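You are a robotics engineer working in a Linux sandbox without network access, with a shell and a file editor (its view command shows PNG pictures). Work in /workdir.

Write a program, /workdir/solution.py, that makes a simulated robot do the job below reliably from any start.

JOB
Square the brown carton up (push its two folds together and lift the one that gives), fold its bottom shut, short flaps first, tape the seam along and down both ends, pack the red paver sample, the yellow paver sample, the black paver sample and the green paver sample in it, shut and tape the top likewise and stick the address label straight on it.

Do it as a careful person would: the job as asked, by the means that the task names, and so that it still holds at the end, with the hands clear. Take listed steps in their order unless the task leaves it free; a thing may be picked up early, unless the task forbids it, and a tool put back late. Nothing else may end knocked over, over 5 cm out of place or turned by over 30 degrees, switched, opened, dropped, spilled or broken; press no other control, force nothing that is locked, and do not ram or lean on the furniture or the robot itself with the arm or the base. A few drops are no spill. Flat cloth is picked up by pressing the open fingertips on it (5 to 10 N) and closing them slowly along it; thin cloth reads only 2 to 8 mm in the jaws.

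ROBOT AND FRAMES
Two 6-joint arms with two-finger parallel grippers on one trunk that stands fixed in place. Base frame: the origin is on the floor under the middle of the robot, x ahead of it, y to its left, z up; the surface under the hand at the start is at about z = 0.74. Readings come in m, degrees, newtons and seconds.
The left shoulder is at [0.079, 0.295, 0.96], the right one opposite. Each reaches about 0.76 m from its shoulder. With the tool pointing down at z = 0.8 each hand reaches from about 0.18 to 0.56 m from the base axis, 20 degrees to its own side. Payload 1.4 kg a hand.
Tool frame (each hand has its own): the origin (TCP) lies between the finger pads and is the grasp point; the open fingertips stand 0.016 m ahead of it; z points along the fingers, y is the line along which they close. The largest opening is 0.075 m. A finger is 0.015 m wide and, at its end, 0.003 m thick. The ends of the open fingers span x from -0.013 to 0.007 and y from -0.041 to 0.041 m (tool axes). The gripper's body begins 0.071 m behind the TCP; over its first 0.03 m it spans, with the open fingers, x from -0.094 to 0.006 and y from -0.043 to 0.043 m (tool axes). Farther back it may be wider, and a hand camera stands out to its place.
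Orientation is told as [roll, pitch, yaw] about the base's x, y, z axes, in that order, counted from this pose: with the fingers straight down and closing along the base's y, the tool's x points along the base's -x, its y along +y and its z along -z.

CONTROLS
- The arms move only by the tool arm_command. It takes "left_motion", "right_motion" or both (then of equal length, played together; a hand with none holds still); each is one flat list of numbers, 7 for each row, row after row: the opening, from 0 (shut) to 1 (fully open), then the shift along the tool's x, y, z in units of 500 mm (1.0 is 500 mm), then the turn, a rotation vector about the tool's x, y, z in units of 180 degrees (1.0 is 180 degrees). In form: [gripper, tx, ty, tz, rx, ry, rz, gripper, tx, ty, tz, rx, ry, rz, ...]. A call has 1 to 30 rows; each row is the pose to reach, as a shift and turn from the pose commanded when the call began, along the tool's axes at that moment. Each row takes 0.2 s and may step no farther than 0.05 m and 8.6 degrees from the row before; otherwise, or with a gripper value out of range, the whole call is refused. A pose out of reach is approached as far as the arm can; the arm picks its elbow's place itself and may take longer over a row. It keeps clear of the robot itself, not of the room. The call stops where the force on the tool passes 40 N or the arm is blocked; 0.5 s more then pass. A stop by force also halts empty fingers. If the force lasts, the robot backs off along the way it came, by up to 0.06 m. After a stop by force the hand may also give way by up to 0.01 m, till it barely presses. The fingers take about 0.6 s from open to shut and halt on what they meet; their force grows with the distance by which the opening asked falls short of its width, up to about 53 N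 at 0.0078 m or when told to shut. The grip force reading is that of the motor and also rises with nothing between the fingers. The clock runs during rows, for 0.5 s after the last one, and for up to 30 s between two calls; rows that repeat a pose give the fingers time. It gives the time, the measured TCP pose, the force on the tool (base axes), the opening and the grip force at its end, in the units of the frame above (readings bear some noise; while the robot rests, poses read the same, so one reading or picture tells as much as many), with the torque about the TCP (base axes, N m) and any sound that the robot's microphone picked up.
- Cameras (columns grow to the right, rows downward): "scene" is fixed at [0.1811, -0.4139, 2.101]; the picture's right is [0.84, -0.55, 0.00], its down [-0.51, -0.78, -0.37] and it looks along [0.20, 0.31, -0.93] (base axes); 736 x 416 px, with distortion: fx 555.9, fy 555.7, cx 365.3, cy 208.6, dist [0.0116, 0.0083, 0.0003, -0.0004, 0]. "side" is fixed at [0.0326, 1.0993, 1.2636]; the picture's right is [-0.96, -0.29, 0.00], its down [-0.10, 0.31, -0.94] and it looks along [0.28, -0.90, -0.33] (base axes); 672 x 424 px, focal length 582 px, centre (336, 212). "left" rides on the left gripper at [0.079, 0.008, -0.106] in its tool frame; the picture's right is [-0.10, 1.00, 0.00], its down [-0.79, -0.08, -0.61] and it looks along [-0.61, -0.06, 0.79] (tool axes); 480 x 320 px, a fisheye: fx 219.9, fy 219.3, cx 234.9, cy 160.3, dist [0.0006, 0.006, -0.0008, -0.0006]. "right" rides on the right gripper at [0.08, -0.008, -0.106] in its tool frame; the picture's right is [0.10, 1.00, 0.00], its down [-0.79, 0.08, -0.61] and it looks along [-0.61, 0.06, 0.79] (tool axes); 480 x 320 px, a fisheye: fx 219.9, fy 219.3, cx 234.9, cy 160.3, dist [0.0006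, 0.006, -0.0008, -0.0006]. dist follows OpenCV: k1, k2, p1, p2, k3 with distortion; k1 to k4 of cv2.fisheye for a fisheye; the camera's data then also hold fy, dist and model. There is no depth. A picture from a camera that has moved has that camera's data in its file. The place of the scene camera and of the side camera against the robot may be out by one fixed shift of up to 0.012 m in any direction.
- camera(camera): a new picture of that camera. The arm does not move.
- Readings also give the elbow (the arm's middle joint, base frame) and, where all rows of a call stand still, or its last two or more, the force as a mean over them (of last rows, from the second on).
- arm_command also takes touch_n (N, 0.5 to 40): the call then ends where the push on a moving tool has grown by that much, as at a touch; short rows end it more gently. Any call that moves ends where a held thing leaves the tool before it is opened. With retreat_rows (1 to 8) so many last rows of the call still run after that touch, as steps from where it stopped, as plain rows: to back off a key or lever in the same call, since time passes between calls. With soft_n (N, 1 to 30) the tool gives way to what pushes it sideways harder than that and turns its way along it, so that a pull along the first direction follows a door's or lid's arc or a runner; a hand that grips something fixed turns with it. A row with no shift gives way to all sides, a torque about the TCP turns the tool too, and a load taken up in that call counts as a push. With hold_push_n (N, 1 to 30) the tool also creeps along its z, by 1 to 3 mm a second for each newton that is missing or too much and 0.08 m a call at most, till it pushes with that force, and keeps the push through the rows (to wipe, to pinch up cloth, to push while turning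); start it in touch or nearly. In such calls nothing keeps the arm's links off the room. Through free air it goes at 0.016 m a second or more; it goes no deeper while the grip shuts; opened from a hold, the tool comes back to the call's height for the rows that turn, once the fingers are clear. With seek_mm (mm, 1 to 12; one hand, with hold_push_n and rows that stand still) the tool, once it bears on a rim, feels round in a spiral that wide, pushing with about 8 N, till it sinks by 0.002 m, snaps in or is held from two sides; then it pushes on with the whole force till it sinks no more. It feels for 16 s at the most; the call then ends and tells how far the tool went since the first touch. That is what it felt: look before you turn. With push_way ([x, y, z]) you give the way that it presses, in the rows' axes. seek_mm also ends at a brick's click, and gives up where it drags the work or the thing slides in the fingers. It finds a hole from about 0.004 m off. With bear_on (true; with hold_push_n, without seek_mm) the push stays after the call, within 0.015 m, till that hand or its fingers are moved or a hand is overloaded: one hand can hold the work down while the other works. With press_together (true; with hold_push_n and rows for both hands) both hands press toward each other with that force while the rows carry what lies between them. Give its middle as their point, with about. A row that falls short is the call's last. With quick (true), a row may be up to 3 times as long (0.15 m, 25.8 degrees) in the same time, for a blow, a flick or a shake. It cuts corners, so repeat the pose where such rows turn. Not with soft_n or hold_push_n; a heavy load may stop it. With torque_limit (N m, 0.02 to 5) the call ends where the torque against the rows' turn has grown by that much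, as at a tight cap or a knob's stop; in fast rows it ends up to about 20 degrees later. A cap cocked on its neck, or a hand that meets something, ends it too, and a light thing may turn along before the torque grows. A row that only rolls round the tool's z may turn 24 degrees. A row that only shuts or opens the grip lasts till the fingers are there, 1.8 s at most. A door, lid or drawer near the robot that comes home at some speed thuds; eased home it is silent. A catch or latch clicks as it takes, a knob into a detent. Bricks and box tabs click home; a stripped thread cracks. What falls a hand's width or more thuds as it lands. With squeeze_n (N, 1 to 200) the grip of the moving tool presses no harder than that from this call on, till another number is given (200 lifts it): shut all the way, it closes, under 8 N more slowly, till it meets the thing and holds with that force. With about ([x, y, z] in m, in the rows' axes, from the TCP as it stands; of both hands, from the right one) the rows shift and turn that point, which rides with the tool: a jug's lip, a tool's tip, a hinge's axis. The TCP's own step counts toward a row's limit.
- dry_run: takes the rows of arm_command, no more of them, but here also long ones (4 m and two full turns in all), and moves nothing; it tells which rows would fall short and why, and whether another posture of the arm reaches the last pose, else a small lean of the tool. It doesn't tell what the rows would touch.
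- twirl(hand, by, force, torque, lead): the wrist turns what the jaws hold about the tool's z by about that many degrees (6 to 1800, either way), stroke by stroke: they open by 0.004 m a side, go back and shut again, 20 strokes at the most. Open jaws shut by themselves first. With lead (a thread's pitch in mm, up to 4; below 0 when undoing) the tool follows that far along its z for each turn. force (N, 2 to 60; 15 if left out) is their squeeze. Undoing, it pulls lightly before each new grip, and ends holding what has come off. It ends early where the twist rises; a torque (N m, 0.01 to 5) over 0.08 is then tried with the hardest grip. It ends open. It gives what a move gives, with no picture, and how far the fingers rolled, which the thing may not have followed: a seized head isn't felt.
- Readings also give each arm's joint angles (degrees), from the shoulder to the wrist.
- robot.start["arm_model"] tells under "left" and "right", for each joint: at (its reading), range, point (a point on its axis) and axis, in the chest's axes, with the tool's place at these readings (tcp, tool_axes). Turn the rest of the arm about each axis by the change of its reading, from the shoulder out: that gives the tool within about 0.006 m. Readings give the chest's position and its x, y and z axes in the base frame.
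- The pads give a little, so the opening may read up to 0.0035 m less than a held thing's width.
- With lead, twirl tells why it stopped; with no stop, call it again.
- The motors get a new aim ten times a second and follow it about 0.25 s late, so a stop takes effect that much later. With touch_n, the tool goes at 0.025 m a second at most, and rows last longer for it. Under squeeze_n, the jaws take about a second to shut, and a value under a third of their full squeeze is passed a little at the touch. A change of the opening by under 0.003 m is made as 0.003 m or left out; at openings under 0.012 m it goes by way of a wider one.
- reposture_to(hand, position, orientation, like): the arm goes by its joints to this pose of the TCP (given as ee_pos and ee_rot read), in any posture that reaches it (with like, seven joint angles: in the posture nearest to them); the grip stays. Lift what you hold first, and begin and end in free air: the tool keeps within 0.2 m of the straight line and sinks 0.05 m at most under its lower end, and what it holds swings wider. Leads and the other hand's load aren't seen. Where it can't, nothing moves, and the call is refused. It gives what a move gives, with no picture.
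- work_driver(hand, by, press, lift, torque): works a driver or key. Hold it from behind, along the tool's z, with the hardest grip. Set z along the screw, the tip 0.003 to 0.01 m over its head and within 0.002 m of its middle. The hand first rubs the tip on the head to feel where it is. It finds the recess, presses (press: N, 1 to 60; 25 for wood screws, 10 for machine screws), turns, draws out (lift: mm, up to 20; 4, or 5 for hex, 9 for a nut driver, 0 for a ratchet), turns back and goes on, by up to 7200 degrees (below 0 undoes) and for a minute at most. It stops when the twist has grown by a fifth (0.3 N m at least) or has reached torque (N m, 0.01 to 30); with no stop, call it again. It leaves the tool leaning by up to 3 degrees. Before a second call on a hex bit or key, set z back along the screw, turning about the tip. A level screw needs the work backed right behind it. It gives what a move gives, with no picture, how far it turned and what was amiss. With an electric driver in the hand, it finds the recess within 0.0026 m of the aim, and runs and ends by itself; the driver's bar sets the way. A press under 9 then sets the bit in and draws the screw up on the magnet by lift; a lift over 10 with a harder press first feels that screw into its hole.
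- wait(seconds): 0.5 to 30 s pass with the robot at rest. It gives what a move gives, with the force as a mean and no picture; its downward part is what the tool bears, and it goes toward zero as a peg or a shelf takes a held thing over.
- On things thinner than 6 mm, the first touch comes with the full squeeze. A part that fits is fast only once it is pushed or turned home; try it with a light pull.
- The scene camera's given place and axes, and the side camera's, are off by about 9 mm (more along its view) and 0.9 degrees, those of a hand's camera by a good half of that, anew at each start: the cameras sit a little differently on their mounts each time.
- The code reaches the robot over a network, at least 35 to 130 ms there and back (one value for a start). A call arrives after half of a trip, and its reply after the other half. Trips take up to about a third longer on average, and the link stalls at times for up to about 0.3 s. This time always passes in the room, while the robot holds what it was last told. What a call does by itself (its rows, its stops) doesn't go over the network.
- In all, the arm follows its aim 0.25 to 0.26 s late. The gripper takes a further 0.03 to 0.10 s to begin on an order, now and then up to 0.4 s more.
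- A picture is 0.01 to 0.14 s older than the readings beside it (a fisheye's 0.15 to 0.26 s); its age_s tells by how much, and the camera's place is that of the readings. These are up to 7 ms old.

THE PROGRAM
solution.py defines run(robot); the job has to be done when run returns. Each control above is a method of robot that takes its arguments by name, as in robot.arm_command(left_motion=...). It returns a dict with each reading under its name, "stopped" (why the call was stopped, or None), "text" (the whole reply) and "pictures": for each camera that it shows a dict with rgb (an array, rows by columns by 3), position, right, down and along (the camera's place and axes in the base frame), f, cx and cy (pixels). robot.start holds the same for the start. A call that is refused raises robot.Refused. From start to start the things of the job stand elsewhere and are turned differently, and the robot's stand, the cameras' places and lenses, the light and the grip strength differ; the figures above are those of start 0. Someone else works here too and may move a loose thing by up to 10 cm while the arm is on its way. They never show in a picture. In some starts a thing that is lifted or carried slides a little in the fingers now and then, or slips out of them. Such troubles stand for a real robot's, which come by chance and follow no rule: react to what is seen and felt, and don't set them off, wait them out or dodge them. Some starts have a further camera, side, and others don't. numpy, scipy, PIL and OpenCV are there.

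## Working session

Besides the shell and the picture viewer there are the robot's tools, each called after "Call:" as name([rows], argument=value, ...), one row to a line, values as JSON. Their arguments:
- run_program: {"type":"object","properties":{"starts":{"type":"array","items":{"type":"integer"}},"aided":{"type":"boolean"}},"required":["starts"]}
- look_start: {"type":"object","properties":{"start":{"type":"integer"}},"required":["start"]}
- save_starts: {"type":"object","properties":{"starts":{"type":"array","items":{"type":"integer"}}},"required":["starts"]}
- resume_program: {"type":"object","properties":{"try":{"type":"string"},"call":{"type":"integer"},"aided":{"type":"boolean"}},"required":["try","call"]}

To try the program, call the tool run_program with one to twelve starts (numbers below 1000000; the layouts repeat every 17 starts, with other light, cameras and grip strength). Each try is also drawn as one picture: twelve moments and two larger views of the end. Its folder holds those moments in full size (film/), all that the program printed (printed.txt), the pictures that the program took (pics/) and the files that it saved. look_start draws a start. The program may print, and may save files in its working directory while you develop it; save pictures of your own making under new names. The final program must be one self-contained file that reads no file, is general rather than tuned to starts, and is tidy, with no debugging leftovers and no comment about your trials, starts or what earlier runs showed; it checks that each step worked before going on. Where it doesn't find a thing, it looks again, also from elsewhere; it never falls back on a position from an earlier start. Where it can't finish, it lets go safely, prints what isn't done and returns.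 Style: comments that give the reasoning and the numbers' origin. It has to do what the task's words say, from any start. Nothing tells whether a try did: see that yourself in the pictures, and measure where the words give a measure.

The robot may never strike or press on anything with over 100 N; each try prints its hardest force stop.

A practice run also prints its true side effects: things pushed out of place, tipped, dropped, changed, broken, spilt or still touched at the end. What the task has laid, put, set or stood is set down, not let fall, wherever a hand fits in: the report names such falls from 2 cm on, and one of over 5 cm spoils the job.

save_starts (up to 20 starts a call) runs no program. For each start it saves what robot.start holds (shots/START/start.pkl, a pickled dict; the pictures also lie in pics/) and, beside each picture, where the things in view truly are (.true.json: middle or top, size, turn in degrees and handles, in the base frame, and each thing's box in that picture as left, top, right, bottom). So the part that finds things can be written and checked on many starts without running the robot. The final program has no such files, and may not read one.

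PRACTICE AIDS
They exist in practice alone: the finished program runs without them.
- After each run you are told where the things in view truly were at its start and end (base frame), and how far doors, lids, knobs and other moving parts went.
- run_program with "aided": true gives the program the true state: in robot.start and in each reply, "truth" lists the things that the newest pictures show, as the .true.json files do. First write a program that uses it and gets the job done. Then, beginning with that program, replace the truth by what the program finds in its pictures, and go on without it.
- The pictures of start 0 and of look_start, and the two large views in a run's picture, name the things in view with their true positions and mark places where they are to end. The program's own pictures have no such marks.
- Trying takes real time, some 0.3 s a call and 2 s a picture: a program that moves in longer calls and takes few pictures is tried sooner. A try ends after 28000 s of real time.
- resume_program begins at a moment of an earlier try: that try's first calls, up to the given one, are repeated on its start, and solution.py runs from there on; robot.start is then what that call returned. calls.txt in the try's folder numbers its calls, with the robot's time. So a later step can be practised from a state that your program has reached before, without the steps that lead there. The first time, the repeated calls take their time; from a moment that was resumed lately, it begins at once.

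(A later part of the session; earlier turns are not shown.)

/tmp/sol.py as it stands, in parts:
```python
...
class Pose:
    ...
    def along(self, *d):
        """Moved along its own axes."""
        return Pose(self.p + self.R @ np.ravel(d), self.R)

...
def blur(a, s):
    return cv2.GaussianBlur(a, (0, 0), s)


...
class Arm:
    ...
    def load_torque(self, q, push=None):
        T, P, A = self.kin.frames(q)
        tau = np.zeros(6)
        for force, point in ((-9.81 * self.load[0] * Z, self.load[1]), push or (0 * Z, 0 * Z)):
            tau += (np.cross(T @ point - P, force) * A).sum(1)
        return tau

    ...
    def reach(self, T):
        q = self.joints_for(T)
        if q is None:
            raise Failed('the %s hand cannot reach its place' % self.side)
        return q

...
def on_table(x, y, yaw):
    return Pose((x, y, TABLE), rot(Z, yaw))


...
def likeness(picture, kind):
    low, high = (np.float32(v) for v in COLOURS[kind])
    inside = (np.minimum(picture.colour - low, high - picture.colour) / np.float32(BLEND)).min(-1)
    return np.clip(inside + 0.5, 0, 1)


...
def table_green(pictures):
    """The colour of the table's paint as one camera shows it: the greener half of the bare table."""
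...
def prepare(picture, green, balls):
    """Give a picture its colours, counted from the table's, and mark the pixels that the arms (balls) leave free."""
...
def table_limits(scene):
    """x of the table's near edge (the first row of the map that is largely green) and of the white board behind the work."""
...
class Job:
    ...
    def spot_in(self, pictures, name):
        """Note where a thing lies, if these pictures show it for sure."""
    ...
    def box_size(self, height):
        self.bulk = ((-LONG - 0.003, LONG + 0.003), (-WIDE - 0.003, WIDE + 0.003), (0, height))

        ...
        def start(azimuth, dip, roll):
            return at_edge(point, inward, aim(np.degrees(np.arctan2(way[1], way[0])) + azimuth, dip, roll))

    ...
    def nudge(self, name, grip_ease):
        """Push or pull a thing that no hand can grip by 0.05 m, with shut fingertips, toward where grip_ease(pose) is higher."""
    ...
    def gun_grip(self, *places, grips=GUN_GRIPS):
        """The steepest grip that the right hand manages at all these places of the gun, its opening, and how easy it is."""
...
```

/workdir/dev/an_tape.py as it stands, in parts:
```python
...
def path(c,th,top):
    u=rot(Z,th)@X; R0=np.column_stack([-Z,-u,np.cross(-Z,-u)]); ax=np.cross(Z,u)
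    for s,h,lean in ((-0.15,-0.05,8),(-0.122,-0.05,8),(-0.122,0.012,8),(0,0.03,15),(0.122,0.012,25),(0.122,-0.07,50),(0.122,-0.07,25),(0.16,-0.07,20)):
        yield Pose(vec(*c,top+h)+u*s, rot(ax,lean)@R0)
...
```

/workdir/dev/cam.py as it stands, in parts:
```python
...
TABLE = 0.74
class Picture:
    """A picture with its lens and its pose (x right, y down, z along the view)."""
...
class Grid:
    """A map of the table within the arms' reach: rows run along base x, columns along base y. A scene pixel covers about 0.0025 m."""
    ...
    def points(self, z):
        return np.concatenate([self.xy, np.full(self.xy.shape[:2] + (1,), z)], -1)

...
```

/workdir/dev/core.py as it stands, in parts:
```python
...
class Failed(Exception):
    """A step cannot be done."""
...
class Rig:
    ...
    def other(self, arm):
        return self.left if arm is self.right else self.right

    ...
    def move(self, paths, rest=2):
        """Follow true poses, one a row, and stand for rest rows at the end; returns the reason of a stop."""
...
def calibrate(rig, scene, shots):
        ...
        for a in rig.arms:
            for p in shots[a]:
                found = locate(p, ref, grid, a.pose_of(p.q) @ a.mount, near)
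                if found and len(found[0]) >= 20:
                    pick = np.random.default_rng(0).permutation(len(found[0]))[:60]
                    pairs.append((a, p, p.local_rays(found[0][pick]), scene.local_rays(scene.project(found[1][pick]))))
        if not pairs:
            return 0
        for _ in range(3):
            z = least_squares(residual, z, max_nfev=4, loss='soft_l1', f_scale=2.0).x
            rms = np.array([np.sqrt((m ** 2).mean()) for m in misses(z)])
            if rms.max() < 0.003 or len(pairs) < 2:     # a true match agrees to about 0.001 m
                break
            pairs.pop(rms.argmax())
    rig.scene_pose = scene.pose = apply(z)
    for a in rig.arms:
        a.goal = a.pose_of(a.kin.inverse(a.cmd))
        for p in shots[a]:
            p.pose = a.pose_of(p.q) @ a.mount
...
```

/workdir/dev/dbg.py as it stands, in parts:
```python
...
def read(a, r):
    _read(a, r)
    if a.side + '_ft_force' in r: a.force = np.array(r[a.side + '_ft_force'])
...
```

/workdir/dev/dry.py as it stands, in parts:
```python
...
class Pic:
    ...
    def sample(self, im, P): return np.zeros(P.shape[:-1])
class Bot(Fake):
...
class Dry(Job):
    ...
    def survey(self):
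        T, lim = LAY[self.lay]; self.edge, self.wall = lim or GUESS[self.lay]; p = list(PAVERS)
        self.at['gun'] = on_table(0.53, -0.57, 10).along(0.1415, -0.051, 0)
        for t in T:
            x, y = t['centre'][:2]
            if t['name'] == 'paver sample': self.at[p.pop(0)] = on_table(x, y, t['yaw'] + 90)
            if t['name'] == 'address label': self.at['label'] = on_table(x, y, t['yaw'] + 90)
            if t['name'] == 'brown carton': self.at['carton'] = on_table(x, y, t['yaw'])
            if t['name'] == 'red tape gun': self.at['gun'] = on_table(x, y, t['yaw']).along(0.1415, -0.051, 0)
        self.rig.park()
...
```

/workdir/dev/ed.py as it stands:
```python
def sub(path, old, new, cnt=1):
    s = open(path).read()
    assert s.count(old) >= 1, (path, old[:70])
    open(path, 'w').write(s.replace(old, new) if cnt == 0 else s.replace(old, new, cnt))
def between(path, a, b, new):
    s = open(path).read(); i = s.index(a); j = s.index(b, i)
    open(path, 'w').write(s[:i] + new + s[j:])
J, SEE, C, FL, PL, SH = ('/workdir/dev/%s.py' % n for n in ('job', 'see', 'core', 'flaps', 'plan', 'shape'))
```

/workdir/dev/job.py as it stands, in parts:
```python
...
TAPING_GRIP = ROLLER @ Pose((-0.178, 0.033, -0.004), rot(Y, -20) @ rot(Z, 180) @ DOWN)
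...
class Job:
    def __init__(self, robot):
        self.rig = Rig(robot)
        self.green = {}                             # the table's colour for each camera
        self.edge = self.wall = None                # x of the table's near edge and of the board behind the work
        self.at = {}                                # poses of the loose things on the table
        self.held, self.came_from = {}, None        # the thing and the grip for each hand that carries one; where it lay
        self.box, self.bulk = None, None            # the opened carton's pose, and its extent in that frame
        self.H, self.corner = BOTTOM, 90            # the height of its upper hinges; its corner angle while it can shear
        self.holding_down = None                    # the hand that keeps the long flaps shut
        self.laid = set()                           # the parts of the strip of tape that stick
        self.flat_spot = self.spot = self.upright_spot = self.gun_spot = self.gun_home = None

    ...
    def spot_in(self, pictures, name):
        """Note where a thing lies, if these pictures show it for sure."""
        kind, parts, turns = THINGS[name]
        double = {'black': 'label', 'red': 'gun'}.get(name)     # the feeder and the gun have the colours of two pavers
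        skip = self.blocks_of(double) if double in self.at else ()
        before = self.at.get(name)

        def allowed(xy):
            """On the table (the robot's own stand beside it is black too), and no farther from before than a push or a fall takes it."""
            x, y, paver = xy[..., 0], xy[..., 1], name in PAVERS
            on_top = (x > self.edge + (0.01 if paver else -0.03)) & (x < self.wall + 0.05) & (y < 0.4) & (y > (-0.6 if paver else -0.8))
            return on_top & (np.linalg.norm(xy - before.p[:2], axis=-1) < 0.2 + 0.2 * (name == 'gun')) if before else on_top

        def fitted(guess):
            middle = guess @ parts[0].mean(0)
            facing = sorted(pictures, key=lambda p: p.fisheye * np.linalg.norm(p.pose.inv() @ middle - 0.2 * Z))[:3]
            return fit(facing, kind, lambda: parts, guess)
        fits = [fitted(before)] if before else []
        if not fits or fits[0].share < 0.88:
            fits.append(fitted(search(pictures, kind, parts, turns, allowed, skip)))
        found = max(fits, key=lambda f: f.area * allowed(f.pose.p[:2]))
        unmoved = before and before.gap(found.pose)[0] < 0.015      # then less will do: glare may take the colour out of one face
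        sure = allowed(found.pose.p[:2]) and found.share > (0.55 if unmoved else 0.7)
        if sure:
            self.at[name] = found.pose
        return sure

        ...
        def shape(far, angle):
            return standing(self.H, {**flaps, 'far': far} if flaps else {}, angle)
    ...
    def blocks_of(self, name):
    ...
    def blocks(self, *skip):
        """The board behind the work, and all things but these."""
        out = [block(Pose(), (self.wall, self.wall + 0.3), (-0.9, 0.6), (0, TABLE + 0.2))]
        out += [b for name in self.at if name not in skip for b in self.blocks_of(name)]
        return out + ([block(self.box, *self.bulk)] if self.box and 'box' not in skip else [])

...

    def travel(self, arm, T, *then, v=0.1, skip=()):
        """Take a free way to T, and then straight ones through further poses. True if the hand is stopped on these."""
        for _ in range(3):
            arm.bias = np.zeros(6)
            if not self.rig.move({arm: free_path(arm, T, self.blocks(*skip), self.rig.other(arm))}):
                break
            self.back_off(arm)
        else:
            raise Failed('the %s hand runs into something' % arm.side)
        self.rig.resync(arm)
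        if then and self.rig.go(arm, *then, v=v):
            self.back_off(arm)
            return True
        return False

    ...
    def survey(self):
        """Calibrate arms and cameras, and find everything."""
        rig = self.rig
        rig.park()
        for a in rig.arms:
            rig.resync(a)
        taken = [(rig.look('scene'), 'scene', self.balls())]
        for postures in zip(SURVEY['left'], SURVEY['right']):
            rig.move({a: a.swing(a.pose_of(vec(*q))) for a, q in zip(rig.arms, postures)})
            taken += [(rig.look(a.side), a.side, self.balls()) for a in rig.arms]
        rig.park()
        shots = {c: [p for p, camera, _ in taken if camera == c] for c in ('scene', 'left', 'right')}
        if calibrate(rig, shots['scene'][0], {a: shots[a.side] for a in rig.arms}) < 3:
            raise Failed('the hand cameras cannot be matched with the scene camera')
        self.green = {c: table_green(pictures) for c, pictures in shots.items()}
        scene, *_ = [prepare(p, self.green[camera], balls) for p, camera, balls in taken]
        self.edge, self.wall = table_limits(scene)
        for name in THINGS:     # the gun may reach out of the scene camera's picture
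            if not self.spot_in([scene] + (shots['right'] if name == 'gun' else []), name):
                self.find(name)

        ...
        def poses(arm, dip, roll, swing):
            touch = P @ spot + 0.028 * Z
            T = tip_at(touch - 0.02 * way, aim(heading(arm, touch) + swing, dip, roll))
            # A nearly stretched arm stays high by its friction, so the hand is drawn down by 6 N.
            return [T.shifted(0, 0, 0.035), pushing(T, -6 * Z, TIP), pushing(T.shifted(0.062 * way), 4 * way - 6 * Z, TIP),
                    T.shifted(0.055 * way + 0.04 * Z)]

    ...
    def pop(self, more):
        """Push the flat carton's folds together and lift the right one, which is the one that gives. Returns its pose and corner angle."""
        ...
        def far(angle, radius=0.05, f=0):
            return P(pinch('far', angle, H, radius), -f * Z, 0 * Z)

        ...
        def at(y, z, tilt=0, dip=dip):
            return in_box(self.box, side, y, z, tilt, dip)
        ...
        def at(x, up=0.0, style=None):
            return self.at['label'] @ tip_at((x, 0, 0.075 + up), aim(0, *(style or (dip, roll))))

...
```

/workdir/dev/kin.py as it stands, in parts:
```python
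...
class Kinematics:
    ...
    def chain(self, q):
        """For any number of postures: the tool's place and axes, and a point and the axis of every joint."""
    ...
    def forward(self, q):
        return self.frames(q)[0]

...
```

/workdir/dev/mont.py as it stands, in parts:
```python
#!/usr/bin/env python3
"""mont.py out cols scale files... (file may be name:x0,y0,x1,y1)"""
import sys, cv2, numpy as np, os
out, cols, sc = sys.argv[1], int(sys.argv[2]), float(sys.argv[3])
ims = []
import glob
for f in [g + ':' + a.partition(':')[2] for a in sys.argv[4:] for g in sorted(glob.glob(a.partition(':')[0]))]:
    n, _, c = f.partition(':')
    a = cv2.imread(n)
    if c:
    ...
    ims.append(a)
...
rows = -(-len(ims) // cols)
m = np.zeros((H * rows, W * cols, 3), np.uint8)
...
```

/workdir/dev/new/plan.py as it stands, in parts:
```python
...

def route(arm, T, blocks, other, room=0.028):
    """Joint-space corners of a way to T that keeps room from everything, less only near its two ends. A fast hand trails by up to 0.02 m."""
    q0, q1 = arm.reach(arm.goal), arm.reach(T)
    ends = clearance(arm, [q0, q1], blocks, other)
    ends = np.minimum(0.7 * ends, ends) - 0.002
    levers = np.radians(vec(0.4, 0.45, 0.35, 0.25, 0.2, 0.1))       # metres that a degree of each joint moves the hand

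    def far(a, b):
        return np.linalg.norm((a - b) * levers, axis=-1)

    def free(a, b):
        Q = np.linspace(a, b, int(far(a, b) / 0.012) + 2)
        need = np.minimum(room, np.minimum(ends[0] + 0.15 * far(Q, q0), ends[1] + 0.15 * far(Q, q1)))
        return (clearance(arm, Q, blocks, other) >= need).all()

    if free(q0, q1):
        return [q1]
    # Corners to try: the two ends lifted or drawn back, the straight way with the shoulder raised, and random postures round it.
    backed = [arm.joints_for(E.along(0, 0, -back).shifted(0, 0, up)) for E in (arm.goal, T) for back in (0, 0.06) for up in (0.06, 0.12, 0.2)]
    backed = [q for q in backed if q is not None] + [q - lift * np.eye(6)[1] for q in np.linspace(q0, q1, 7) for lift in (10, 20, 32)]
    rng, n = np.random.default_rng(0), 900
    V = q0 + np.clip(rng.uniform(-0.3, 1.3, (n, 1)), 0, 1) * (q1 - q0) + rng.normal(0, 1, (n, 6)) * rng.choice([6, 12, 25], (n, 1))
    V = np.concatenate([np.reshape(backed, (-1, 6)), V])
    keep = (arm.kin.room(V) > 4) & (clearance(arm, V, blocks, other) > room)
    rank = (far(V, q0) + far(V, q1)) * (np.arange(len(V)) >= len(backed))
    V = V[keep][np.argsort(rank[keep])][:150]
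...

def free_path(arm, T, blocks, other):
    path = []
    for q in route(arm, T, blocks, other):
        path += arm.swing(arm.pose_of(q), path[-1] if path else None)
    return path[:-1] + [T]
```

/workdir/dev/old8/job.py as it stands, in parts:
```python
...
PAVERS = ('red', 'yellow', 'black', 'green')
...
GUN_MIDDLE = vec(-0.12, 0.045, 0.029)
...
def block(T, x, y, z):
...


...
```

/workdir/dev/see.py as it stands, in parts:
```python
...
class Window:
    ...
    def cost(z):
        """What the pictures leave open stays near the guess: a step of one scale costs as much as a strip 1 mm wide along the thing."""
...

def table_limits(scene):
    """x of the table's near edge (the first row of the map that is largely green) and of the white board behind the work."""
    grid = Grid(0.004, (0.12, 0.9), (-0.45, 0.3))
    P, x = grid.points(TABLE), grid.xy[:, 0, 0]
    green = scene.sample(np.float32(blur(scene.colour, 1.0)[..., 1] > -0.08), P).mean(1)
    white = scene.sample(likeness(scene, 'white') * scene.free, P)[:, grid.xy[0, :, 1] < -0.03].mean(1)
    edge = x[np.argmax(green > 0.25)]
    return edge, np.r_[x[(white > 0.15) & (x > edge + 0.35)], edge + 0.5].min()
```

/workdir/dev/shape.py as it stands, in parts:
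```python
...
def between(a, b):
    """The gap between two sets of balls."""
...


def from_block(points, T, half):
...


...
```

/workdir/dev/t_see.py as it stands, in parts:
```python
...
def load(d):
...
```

View /workdir/v/a.png

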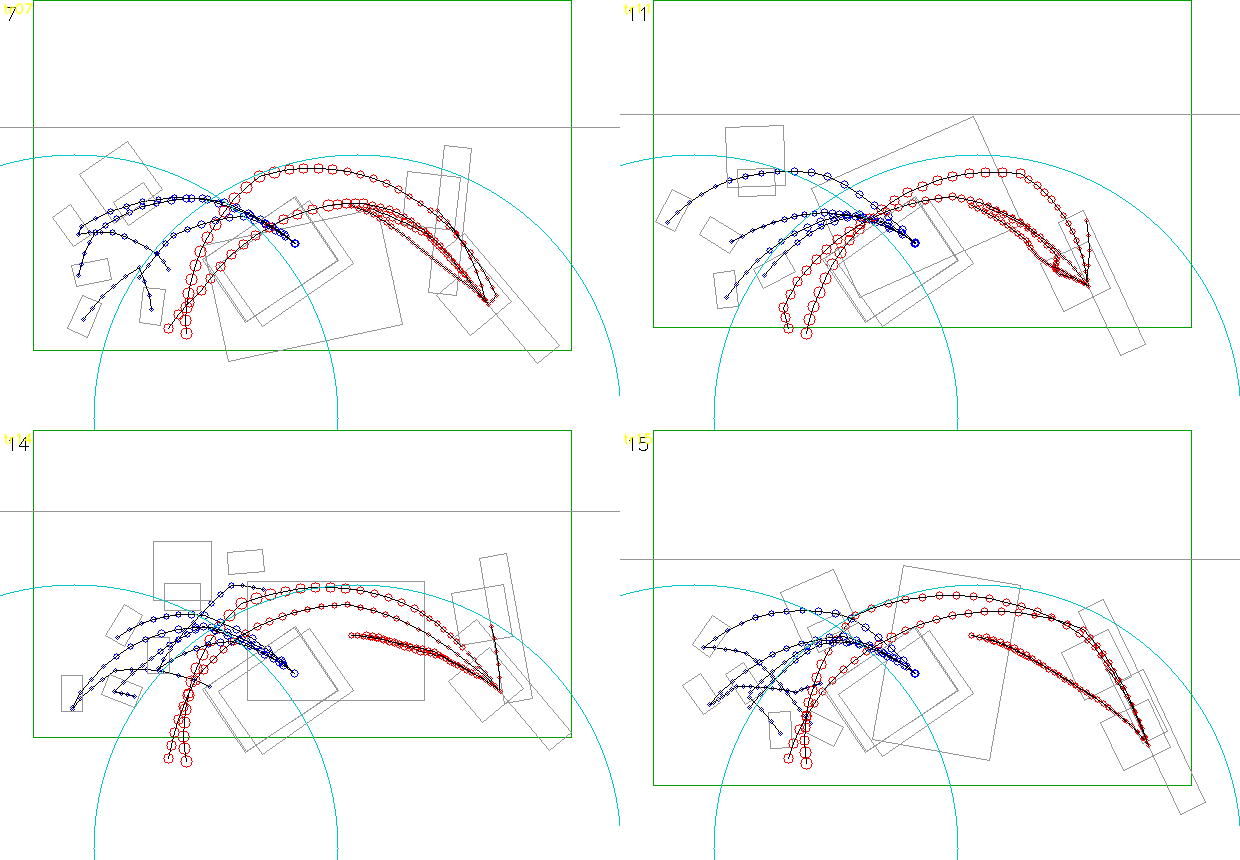

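```bash
cd /workdir/dev; python show.py 090_start134 "STEP 6" 400 | tail -14 | cut -c1-200; ls ../runs/090_start134/*fail*png; cat > d_map.py <<'E'
import dry
from dry import *
bot = Bot(pickle.load(open('/workdir/shots/9/start.pkl', 'rb'))); j = Dry(bot); j.lay = 11; bot.job, bot.rig = j, j.rig; j.survey(); del j.at['carton']
j.box = on_table(0.405, -0.145, -55); j.box_size(0.177); R = j.rig.right
print(j.edge, j.wall)
for yaw in (10, 40, 70, 90, 110, 130):
    print('yaw', yaw, 'cols y -0.35..-0.70')
    for x in np.arange(0.66, 0.33, -0.04):
        row = ''
        for y in np.arange(-0.35, -0.71, -0.05):
            G = on_table(x, y, yaw).along(-GUN_MIDDLE * (1, 1, 0)); j.at['gun'] = G
            row += ' %s%s' % ('T' if j.gun_grip(G, grips=[TAPING_GRIP])[2] > 0.15 else '.', 'm' if j.gun_grip(G, on_table(0.5, -0.51, 25))[2] > 0.15 else '.')
        print('  %.2f' % x, row)
E
python d_map.py > /tmp/map.txt; head -1 /tmp/map.txt; tail -n +2 /tmp/map.txt | pr -3 -t -w 130
```

```text
[319|649] SEE gun True (0.600 -0.582 26) None share 0.98
[320|653] take:357 l e[-8 2 -4] F[-1 1 12] w49.7 lag92 r e[1 0 3] F[-3 0 0] w52.3
[322|653] SEE gun True (0.600 -0.581 26) err[-4, 6]), 1, 'tilt', 0) share 0.96
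[323|655] take:361 l e[-8 2 -4] F[-1 0 13] w49.7 lag92 r e[2 -1 3] F[-3 -1 1] w52.3
[324|656] take:362 l e[-8 2 -4] F[-2 1 13] w49.7 lag92 r e[2 -1 3] F[-4 0 -1] w52.3
[325|658] take:362 l e[-8 2 -4] F[-1 0 14] w49.7 lag92 r e[1 -1 3] F[-5 1 0] w52.3
[326|659] take:364 l e[-8 2 -4] F[-2 1 14] w49.7 lag92 r e[2 0 3] F[-1 1 1] w52.3
[327|661] take:366 l e[-8 2 -4] F[-1 0 12] w49.7 lag92 r e[2 0 3] F[-1 0 1] w52.3
[328|662] take:366 l e[-8 2 -4] F[-1 0 12] w49.7 lag92 r e[1 0 3] F[1 1 1] w52.3
[329|664] take:367 l e[-8 2 -4] F[-1 0 13] w49.7 lag92 r e[1 -1 3] F[1 -1 1] w21.8
[330|666] take:372 l e[-8 2 -4] F[-2 0 12] w49.7 lag92 r e[0 -1 -7] F[6 -1 -5] w21.8
[332|669] put:389 EXC the right hand lost its load
[332|669] ^^^^^^^^^^^^^^^ |  lw88 rbf90 lbf90 fbf90 Kbf90
[336|669] end real 1342
../runs/090_start134/p333_fail_scene.png
../runs/090_start134/p334_fail_side.png
../runs/090_start134/p335_fail_left.png
../runs/090_start134/p336_fail_right.png
0.2680000000000001 0.7120000000000005
yaw 10 cols y -0.35..-0.70		   yaw 70 cols y -0.35..-0.70		      yaw 110 cols y -0.35..-0.70
  0.66	.m .m .m .m .m .. .. ..		     0.66  .. .. .. .. .. .. .. ..	      	0.66  .. .. .. .. .. .. .. ..
  0.62	.m .m .m .m .m .m .. ..		     0.62  .. .. .. .. .. .. .. ..	      	0.62  .. .. .. .. .. .. .. ..
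  0.58	.m .m .m .m .m .m .m ..		     0.58  Tm .. .. .. .. .. .. ..	      	0.58  .. .. .. .. .. .. .. ..
  0.54	.m .m .m .m .m .m .m .m		     0.54  Tm Tm .m .. .. .. .. ..	      	0.54  .. .. .. .. .. .. .. ..
  0.50	.m .m .m .m .m .m .m Tm		     0.50  Tm Tm Tm .m .. .. .. ..	      	0.50  .m .m .. .. .. .. .. ..
  0.46	.m .m .m .m .m .m Tm Tm		     0.46  Tm Tm Tm Tm .m .. .. ..	      	0.46  .m .m .m .. .. .. .. ..
  0.42	.m .m .m .m .m Tm Tm Tm		     0.42  Tm Tm Tm Tm .m .m .. ..	      	0.42  Tm .m .m .m .. .. .. ..
  0.38	.m .m .m .m Tm Tm Tm Tm		     0.38  Tm Tm Tm Tm Tm .m .. ..	      	0.38  Tm Tm .m .m .m .. .. ..
  0.34	.. .. .. .. .m .m Tm Tm		     0.34  Tm Tm Tm Tm Tm .m .m ..	      	0.34  Tm Tm Tm .m .m .m .. ..
yaw 40 cols y -0.35..-0.70		   yaw 90 cols y -0.35..-0.70		      yaw 130 cols y -0.35..-0.70
  0.66	.m .m .. .. .. .. .. ..		     0.66  .. .. .. .. .. .. .. ..	      	0.66  .. .. .. .. .. .. .. ..
  0.62	.m .m Tm .. .. .. .. ..		     0.62  .. .. .. .. .. .. .. ..	      	0.62  .. .. .. .. .. .. .. ..
  0.58	.m Tm Tm Tm .. .. .. ..		     0.58  .. .. .. .. .. .. .. ..	      	0.58  .. .. .. .. .. .. .. ..
  0.54	.m Tm Tm Tm Tm .. .. ..		     0.54  .m .. .. .. .. .. .. ..	      	0.54  .. .. .. .. .. .. .. ..
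  0.50	Tm Tm Tm Tm Tm .. .. ..		     0.50  Tm .m .m .. .. .. .. ..	      	0.50  .m .. .. .. .. .. .. ..
  0.46	Tm Tm Tm Tm Tm Tm .. ..		     0.46  Tm Tm .m .m .. .. .. ..	      	0.46  .m .m .m .. .. .. .. ..
  0.42	Tm Tm Tm Tm Tm Tm .m ..		     0.42  Tm Tm Tm .m .m .. .. ..	      	0.42  .m .m .m .m .. .. .. ..
  0.38	Tm Tm Tm Tm Tm Tm Tm ..		     0.38  Tm Tm Tm .m .m .m .. ..	      	0.38  Tm .m .m .m .m .. .. ..
  0.34	Tm Tm Tm Tm Tm Tm Tm .m		     0.34  Tm Tm Tm Tm .m .m .. ..	      	0.34  Tm Tm .m .m .m .m .. ..
```

```bash
cd /workdir/dev; cat > d_n147.py <<'E'
import dry, json, cv2
from dry import *
d = json.load(open('../runs/091_start147/pics/296_scene.json')); print(list(d))
p = Picture(dict(d, rgb=cv2.imread('../runs/091_start147/pics/296_scene.png')[..., ::-1].copy()))
j0 = pickle.load(open('../runs/092_start147/ck_07.pkl', 'rb'))[1]; p.pose = j0.rig.scene_pose
p = prepare(p, j0.green['scene'], np.zeros((1, 4)) + (0, 0, 0, 0.01)); j0.at.pop('gun'); print(j0.spot_in([p], 'gun'), j0.at['gun'], j0.at['gun'] @ GUN_MIDDLE, j0.edge, j0.wall, j0.gun_spot)
g = Grid(0.002, (0.2, 0.95), (-0.85, 0.45)); cv2.imwrite('../v/b.png', p.sample(p.rgb, g.points(TABLE + 0.03))[::-1, ::-1, ::-1])
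j = j0; R = j.rig.right
def travel(arm, *poses, **k):
    for T in poses: print(arm.side, T @ TIP, T, arm.reach(T).round(), getattr(T, 'bears', [0])[0], 'cmd', R.kin.forward(R.reach(T) - np.degrees(R.load_torque(R.reach(T), getattr(T, 'bears', None)) / STIFF)) @ TIP)
    raise SystemExit
j.travel = travel; j.park = lambda a: 0
j.nudge('gun', lambda G: j.gun_grip(G)[2])
E
python d_n147.py; grep -n "class Grid" -A22 cam.py reg.py | cut -d- -f3- | head -30; sed -n 1,145p kin.py | grep -n -E "LOW|HIGH|def " 
```

```text
['position', 'right', 'down', 'along', 'f', 'cx', 'cy', 'fy', 'dist', 'model', 'age_s']
True (0.6680 -0.4160 0.7400 | -180.0 0.0 -90.0) [ 0.623 -0.536  0.769] 0.2680000000000001 0.7040000000000005 (0.4953 -0.5097 0.7400 | 180.0 0.0 -155.0)
right [ 0.606 -0.699  0.803] (0.5988 -0.6909 0.8120 | 50.0 -0.0 -124.7) [-41.  64.  65.   1.  85.  83.] 0 cmd [ 0.608 -0.697  0.807]
right [ 0.606 -0.699  0.768] (0.5988 -0.6909 0.7770 | 50.0 -0.0 -124.7) [-41.  68.  65.  -3.  85.  83.] [0. 0. 6.] cmd [ 0.574 -0.673  0.708]
right [ 0.662 -0.673  0.768] (0.6550 -0.6647 0.7770 | 50.0 -0.0 -124.7) [-35.  76.  47.   6.  89.  87.] [-3.625 -1.69   6.   ] cmd [ 0.65  -0.628  0.716]
right [ 0.656 -0.676  0.808] (0.6486 -0.6676 0.8170 | 50.0 -0.0 -124.7) [-36.  70.  50.   9.  89.  86.] 0 cmd [ 0.658 -0.673  0.812]
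cam.py:62:class Grid:
    """A map of the table within the arms' reach: rows run along base x, columns along base y. A scene pixel covers about 0.0025 m."""

    def __init__(self, step=0.002, x=(0.15, 0.90), y=(-0.80, 0.55)):
        self.step, self.origin = step, vec(x[0], y[0])
        self.xy = np.stack(np.meshgrid(np.arange(*x, step), np.arange(*y, step), indexing='ij'), -1)

    def points(self, z):
        return np.concatenate([self.xy, np.full(self.xy.shape[:2] + (1,), z)], -1)

    def world(self, cells):
        return np.c_[self.origin + cells * self.step, np.full(len(cells), TABLE)]
10:def vec(*a):
14:def unit(v):
18:def rot(axis, deg):
25:def spin(i, deg):
33:def rotvec(R):
37:def from_rotvec(w):
41:def rpy_to_R(rpy):
45:def R_to_rpy(R):
49:def wrap(deg, period=360.0):
56:    def __init__(self, p=(0, 0, 0), R=np.eye(3)):
59:    def __matmul__(self, o):
64:    def inv(self):
67:    def shifted(self, *d):
71:    def along(self, *d):
75:    def turned(self, axis, deg, about):
79:    def toward(self, o, t):
82:    def gap(self, o):
90:    LOW = vec(-148, -88, 2, -88, 2, -118)
91:    HIGH = vec(173, 118, 175, 88, 178, 118)
93:    def __init__(self, side):
97:    def chain(self, q):
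114:    def frames(self, q):
118:    def forward(self, q):
121:    def inverse(self, T):
143:    def room(self, q):
145:        return np.minimum(np.minimum(q - self.LOW, self.HIGH - q).min(-1), 0.6 * (q[..., 2] - 22))
```

View /workdir/v/b.png

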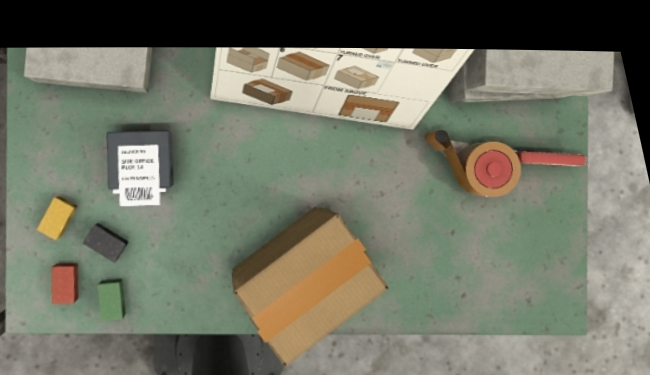

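```bash
cd /workdir/dev; mkdir -p old9; cp kin.py cam.py reg.py core.py shape.py plan.py flaps.py see.py job.py old9/; sed -n 93,118p kin.py; grep -n "def sample" -A12 cam.py; cat > e1.py <<'E'
from ed import *
between(PL, 'def route(', '    ends = clearance', '''def route(arm, T, blocks, other, risk, room=0.028):
    """Joint-space corners of a way to T that keeps room from everything, less only near its two ends. A fast hand trails by up to 0.02 m.
    With a load, each stretch of the way counts longer by the risk(points) of a fall from there."""
    q0, q1 = arm.reach(arm.goal), arm.reach(T)
''')
between(PL, '    if free(q0, q1):', '    # Corners to try', '''    def cost(a, b):
        if not arm.load[0]:
            return far(a, b)
        Q = np.linspace(a, b, 10, axis=-2)
        p, R, _, _ = arm.kin.chain(Q.reshape(-1, 6) + arm.offset)
        return far(a, b) * (1 + risk(arm.base @ (p + R @ arm.load[1])).reshape(Q.shape[:-1]).mean(-1))

    direct = free(q0, q1)
    if direct and cost(q0, q1) < 1.2 * far(q0, q1) + 0.01:
        return [q1]
''')
between(PL, '    rank = ', 'def free_path', '''    rank = (cost(V, q0) + cost(V, q1)) * (np.arange(len(V)) >= len(backed))
    V = V[keep][np.argsort(rank[keep])][:150]
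    outs, ins = (np.reshape([v for v in V if free(q, v)], (-1, 6)) for q in (q0, q1))
    total = cost(q0, outs)[:, None] + cost(outs[:, None], ins) + cost(ins, q1)
    order = np.argsort(total, axis=None)
    for i, j in (divmod(k, len(ins)) for k in (*order[:150], *order[150::9])):
        if direct and total[i, j] > cost(q0, q1):
            break
        if free(outs[i], ins[j]):
            return [outs[i], ins[j], q1] if far(outs[i], ins[j]) else [outs[i], q1]
    if direct:
        return [q1]
    if room > 0.012:
        return route(arm, T, blocks, other, risk, room / 2)
    raise Failed('the %s hand finds no free way' % arm.side)


''')
sub(PL, 'def free_path(arm, T, blocks, other):', 'def free_path(arm, T, blocks, other, risk):')
sub(PL, 'route(arm, T, blocks, other):\n        path', 'route(arm, T, blocks, other, risk):\n        path')
sub(J, '''        for _ in range(3):
            arm.bias = np.zeros(6)
            if not self.rig.move({arm: free_path(arm, T, self.blocks(*skip), self.rig.other(arm))}):''', '''        def risk(points):
            """A load is carried over the bare table and within easy reach, where it can be picked up again if it slips."""
            below = points * (1, 1, 0) + TABLE * Z
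            gaps = [(from_block(below, *b), 6 if name == 'label' else 2) for name in self.at for b in self.blocks_of(name)]
            out = np.linalg.norm((points - arm.kin.base)[:, :2], axis=1) - (0.4 if self.held[arm][0] == 'gun' else 0.52)
            return (np.max([weight * np.clip(2 - gap / 0.03, 0, 1) for gap, weight in gaps], 0) + 30 * np.maximum(out, 0)
                    + np.clip(100 * (self.edge + 0.06 - points[:, 0]), 0, 6))
        for _ in range(3):
            arm.bias = np.zeros(6)
            if not self.rig.move({arm: free_path(arm, T, self.blocks(*skip), self.rig.other(arm), risk)}):''')
E
python e1.py; export OMP_NUM_THREADS=1; rm -f ../v/tr*.png; (python d_track.py 7 15 & python d_track.py 11 14; wait) | cut -c1-330; python mont.py ../v/a.png 2 1 "../v/tr*.png"
```

```text
    def __init__(self, side):
        self.s = -1.0 if side == 'left' else 1.0        # the left arm's readings are mirrored
        self.base = vec(0.06, -0.3 * self.s, 0.96)

    def chain(self, q):
        """For any number of postures: the tool's place and axes, and a point and the axis of every joint."""
        s, q = self.s, np.moveaxis(np.asarray(q, float), -1, 0)
        R1 = spin(2, s * q[0])
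        R2 = R1 @ spin(1, q[1])
        R3 = R2 @ spin(1, q[2] - 90)
        R4 = R3 @ spin(1, q[3])
        R5 = R4 @ spin(2, -s * (q[4] - 90))
        R6 = R5 @ spin(0, s * q[5]) @ spin(1, 90.0)
        p2 = self.base + R1[..., 0] * self.SHOULDER
        p3 = p2 + R2[..., 2] * self.UPPER
        p4 = p3 + R3 @ vec(self.FORE, 0, self.FORE_UP)
        p5 = p4 + R4[..., 0] * self.WRIST
        points = np.stack([self.base + 0 * p2, p2, p3, p4, p5, p5], -2)
        axes = np.stack([s * R1[..., 2], R1[..., 1], R1[..., 1], R1[..., 1], -s * R4[..., 2], s * R5[..., 0]], -2)
        return p5 + R6 @ vec(self.HAND_X, 0, self.HAND), R6, points, axes

    def frames(self, q):
        p, R, points, axes = self.chain(q)
        return Pose(p, R), points, axes

    def forward(self, q):
56:    def sample(self, image, P, pose=None):
57-        """The values that an image of this camera has at points of the room."""
58-        uv = self.project(P, pose).astype(np.float32)
59-        return cv2.remap(image, uv[..., 0], uv[..., 1], cv2.INTER_LINEAR)
60-
61-
62-class Grid:
63-    """A map of the table within the arms' reach: rows run along base x, columns along base y. A scene pixel covers about 0.0025 m."""
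64-
65-    def __init__(self, step=0.002, x=(0.15, 0.90), y=(-0.80, 0.55)):
66-        self.step, self.origin = step, vec(x[0], y[0])
67-        self.xy = np.stack(np.meshgrid(np.arange(*x, step), np.arange(*y, step), indexing='ij'), -1)
68-
11 (0.41 -0.11 -56) (0.45 -0.13 -84) (0.50 -0.51 25) t 720 cpu 30 puts 4 nudges 0 slides 5 roll_left_half:1003fix=7 roll_left_half:1008fix=6 
7 (0.41 -0.11 -56) (0.43 -0.13 -84) (0.45 -0.52 40) t 761 cpu 43 puts 7 nudges 0 slides 4 take:412fix=7 take:415fix=5 take:418fix=9 take:423fix=7 roll_left_half:1003fix=7 roll_left_half:1008fix=6 
gun 6 zmax 0.10; gun 30 zmax 0.26; gun 42 zmax 0.42; red 14 zmax 0.26; yellow 21 zmax 0.26; black 22 zmax 0.26; green 15 zmax 0.26; gun 30 zmax 0.19; gun 41 zmax 0.30; gun 7 zmax 0.10; 
14 (0.41 -0.11 -56) (0.43 -0.13 -84) (0.54 -0.54 40) t 773 cpu 37 puts 6 nudges 4 slides 2 roll_left_half:1003fix=7 roll_left_half:1008fix=6 
yellow 14 zmax 0.13; black 19 zmax 0.09; gun 7 zmax 0.10; gun 32 zmax 0.26; gun 45 zmax 0.38; red 23 zmax 0.29; yellow 20 zmax 0.29; black 15 zmax 0.26; green 14 zmax 0.26; gun 29 zmax 0.19; gun 41 zmax 0.31; gun 8 zmax 0.10; 
black 11 zmax 0.15; gun 10 zmax 0.10; gun 28 zmax 0.26; gun 35 zmax 0.40; red 4 zmax 0.09; red 17 zmax 0.26; yellow 8 zmax 0.09; yellow 17 zmax 0.26; black 27 zmax 0.31; green 18 zmax 0.26; gun 28 zmax 0.19; gun 42 zmax 0.30; gun 10 zmax 0.10; 
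15 (0.41 -0.11 -56) (0.43 -0.25 -84) (0.44 -0.63 25) t 793 cpu 51 puts 7 nudges 0 slides 6 take:415fix=7 roll_left_half:1003fix=7 roll_left_half:1008fix=6 stick_label:1174l=9 
black 21 zmax 0.16; green 15 zmax 0.14; gun 8 zmax 0.10; gun 32 zmax 0.26; gun 43 zmax 0.41; red 20 zmax 0.29; yellow 4 zmax 0.09; yellow 17 zmax 0.29; black 19 zmax 0.29; green 20 zmax 0.31; gun 31 zmax 0.19; gun 43 zmax 0.35; gun 8 zmax 0.10; 
```

View /workdir/v/a.png

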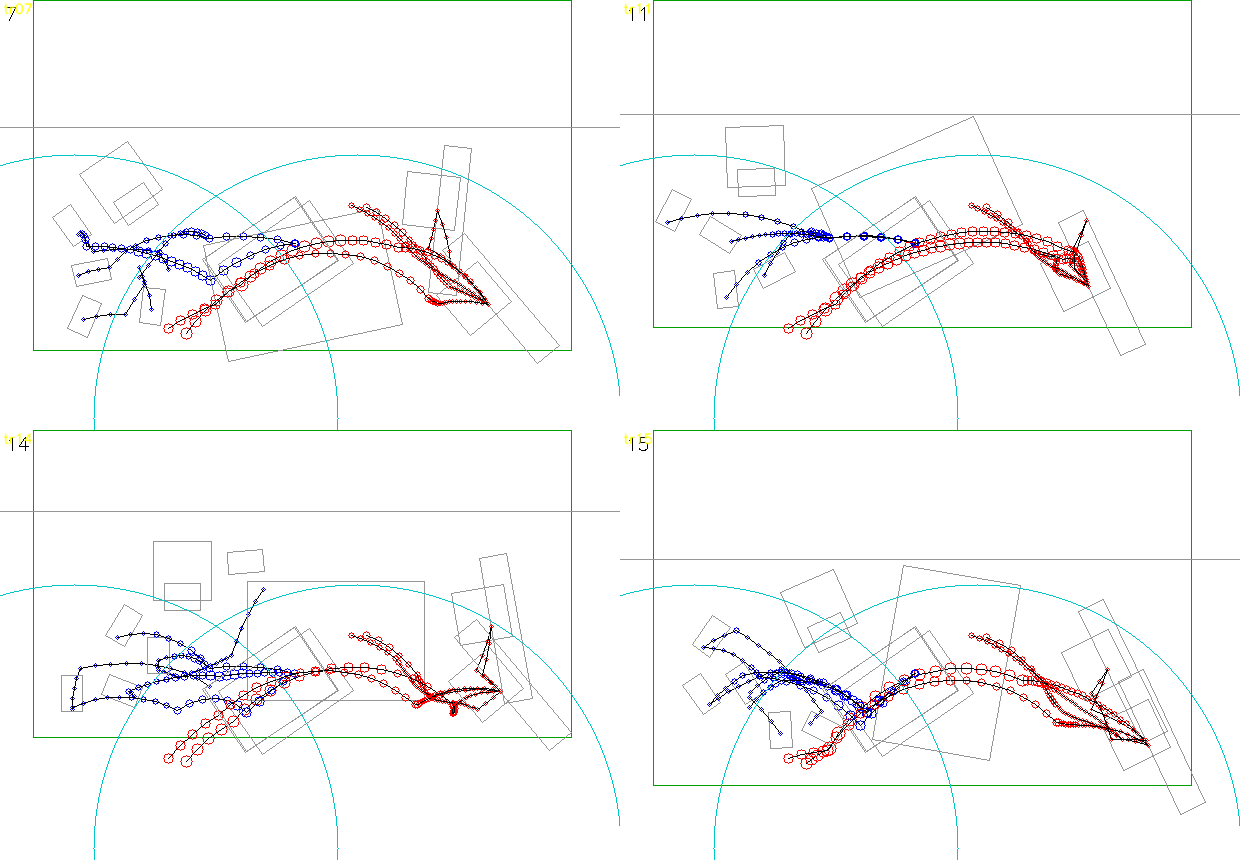

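```bash
cd /workdir/dev; cat > e1.py <<'E'
from ed import *
between(J, '    def travel(self, arm, T', '        for _ in range(3):\n            arm.bias', '''    def risk(self, arm, points):
        """How bad a slip of the arm's load would be at these points: from the bare table, within easy reach, it can be picked up again."""
        gun, below = self.held[arm][0] == 'gun', points * (1, 1, 0) + TABLE * Z
        things = [(b, 2 if name in PAVERS else 6) for name in self.at for b in self.blocks_of(name)]
        things += [(block(self.box, *self.bulk), 9)] if gun and self.box else []
        over = np.max([weight * np.clip(2 - from_block(below, *b) / 0.025, 0, 1) for b, weight in things], 0)
        out = np.linalg.norm((points - arm.kin.base)[:, :2], axis=1) - (0.4 if gun else 0.52)
        return over + 25 * np.maximum(out, 0) + np.clip(100 * (self.edge + 0.06 - points[:, 0]), 0, 6)

    def travel(self, arm, T, *then, v=0.1, skip=()):
        """Take a free way to T, and then straight ones through further poses. True if the hand is stopped on these."""
''')
sub(J, 'self.rig.other(arm), risk)', 'self.rig.other(arm), self.risk)')
sub(PL, 'by the risk(points) of', 'by the risk(arm, points) of')
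sub(PL, '(1 + risk(arm.base', '(1 + risk(arm, arm.base')
# vision
between(SEE, 'def table_limits', 'ZZZ' , '') if 0 else None
s = open(SEE).read(); i = s.index('def table_limits')
open(SEE, 'w').write(s[:i] + '''def table_limits(scene):
    """x of the table's near edge (the first row of the map that is largely green), x of the white board behind the work,
    and y of the table's left edge (the first column that shows next to no green)."""
    grid = Grid(0.004, (0.12, 0.9), (-0.45, 0.5))
    P, x, y = grid.points(TABLE), grid.xy[:, 0, 0], grid.xy[0, :, 1]
    greenness = blur(scene.colour, 1.0)[..., 1]
    green = scene.sample(np.float32(greenness > -0.08), P)[:, y < 0.3].mean(1)
    white = scene.sample(likeness(scene, 'white') * scene.free, P)[:, y < -0.03].mean(1)
    edge = x[np.argmax(green > 0.25)]
    other = scene.sample(np.float32(greenness <= -0.08) * scene.free, P)[(x > edge) & (x < edge + 0.4)].mean(0)
    return edge, np.r_[x[(white > 0.15) & (x > edge + 0.35)], edge + 0.5].min(), np.r_[y[(other > 0.9) & (y > 0.3)], 0.45].min()
''')
sub(J, "self.edge = self.wall = None                # x of the table's near edge and of the board behind the work", "self.edge = self.wall = self.end = None     # x of the table's near edge and of the board behind the work; y of its left edge")
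sub(J, 'self.edge, self.wall = table_limits(scene)', 'self.edge, self.wall, self.end = table_limits(scene)')
sub(J, "(the robot's own stand beside it is black too)", "(the robot's stand and the gap beside it are black too)")
sub(J, "& (y < 0.4) &", "& (y < self.end - 0.005) &")
sub(J, '''        fits = [fitted(before)] if before else []
''', '''        if before and not any(p.sample(p.free, (before @ np.concatenate(parts))[None]).mean() > 0.2 for p in pictures):
            return False        # hidden or out of the picture, which is no reason to take something else for it
        fits = [fitted(before)] if before else []
''')
E
python e1.py; sed -i 's/self.edge, self.wall = lim or GUESS\[self.lay\];/self.edge, self.wall = lim or GUESS[self.lay]; self.end = 0.38;/' dry.py
cat > d_end.py <<'E'
import sys; sys.path.insert(0, '/workdir/dev')
from job import *
import glob, json, pickle
ims = []
for d in sorted(glob.glob('../runs/091_*')) + sorted(glob.glob('../runs/090_*')):
    f = sorted(glob.glob(d + '/pics/00[1-9]_scene.png'))[0]
    p = Picture(dict(json.load(open(f[:-3] + 'json')), rgb=cv2.imread(f)[..., ::-1].copy()))
    p = prepare(p, table_green([p]), np.zeros((1, 4)) + (0, 0, 0, 0.01)); e = table_limits(p); print(d[-3:], np.round(e, 3), end='; ')
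    g = Grid(0.003, (0.12, 0.8), (0.1, 0.6)); im = np.ascontiguousarray(p.sample(p.rgb, g.points(TABLE))[::-1, ::-1, ::-1]); im[::4, int((0.6 - e[2]) / 0.003)] = (0, 0, 255); ims.append(im)
cv2.imwrite('../v/b.png', np.vstack([np.hstack(ims[i:i + 8]) for i in (0, 8, 16)]))
E
python d_end.py; export OMP_NUM_THREADS=1; rm -f ../v/tr*.png; (python d_track.py 7 & python d_track.py 11; wait) | cut -c1-330; python mont.py ../v/a.png 2 1 "../v/tr*.png"
```

```text
136 [0.292 0.772 0.414]; 137 [0.272 0.764 0.342]; 138 [0.272 0.716 0.434]; 139 [0.156 0.636 0.386]; 141 [0.192 0.668 0.45 ]; 142 [0.328 0.784 0.45 ]; 143 [0.204 0.668 0.45 ]; 146 [0.136 0.62  0.45 ]; 147 [0.272 0.7   0.45 ]; 148 [0.328 0.816 0.434]; 151 [0.228 0.7   0.354]; 152 [0.2   0.684 0.362]; 121 [0.292 0.74  0.45 ]; 122 [0.16  0.648 0.39 ]; 123 [0.204 0.692 0.442]; 127 [0.336 0.824 0.45 ]; 128 [0.224 0.716 0.45 ]; 129 [0.192 0.672 0.438]; 130 [0.26 0.7  0.45]; 131 [0.324 0.812 0.45 ]; 132 [0.232 0.724 0.45 ]; 133 [0.32  0.796 0.354]; 134 [0.22  0.684 0.362]; 135 [0.22  0.704 0.338]; 11 (0.41 -0.11 -56) (0.45 -0.13 -84) (0.50 -0.51 25) t 722 cpu 30 puts 4 nudges 0 slides 5 roll_left_half:1007fix=7 roll_left_half:1012fix=6 
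gun 6 zmax 0.10; gun 30 zmax 0.26; gun 46 zmax 0.37; red 14 zmax 0.26; yellow 20 zmax 0.29; black 22 zmax 0.26; green 15 zmax 0.26; gun 30 zmax 0.19; gun 43 zmax 0.49; gun 7 zmax 0.10; 
7 (0.41 -0.11 -56) (0.43 -0.13 -84) (0.45 -0.52 40) t 762 cpu 42 puts 7 nudges 0 slides 4 take:416fix=7 take:419fix=5 take:422fix=9 take:427fix=7 roll_left_half:1007fix=7 roll_left_half:1012fix=6 
black 11 zmax 0.13; gun 10 zmax 0.10; gun 28 zmax 0.26; gun 42 zmax 0.36; red 4 zmax 0.09; red 17 zmax 0.26; yellow 8 zmax 0.11; yellow 17 zmax 0.26; black 23 zmax 0.29; green 18 zmax 0.26; gun 28 zmax 0.19; gun 43 zmax 0.49; gun 10 zmax 0.10; 
```

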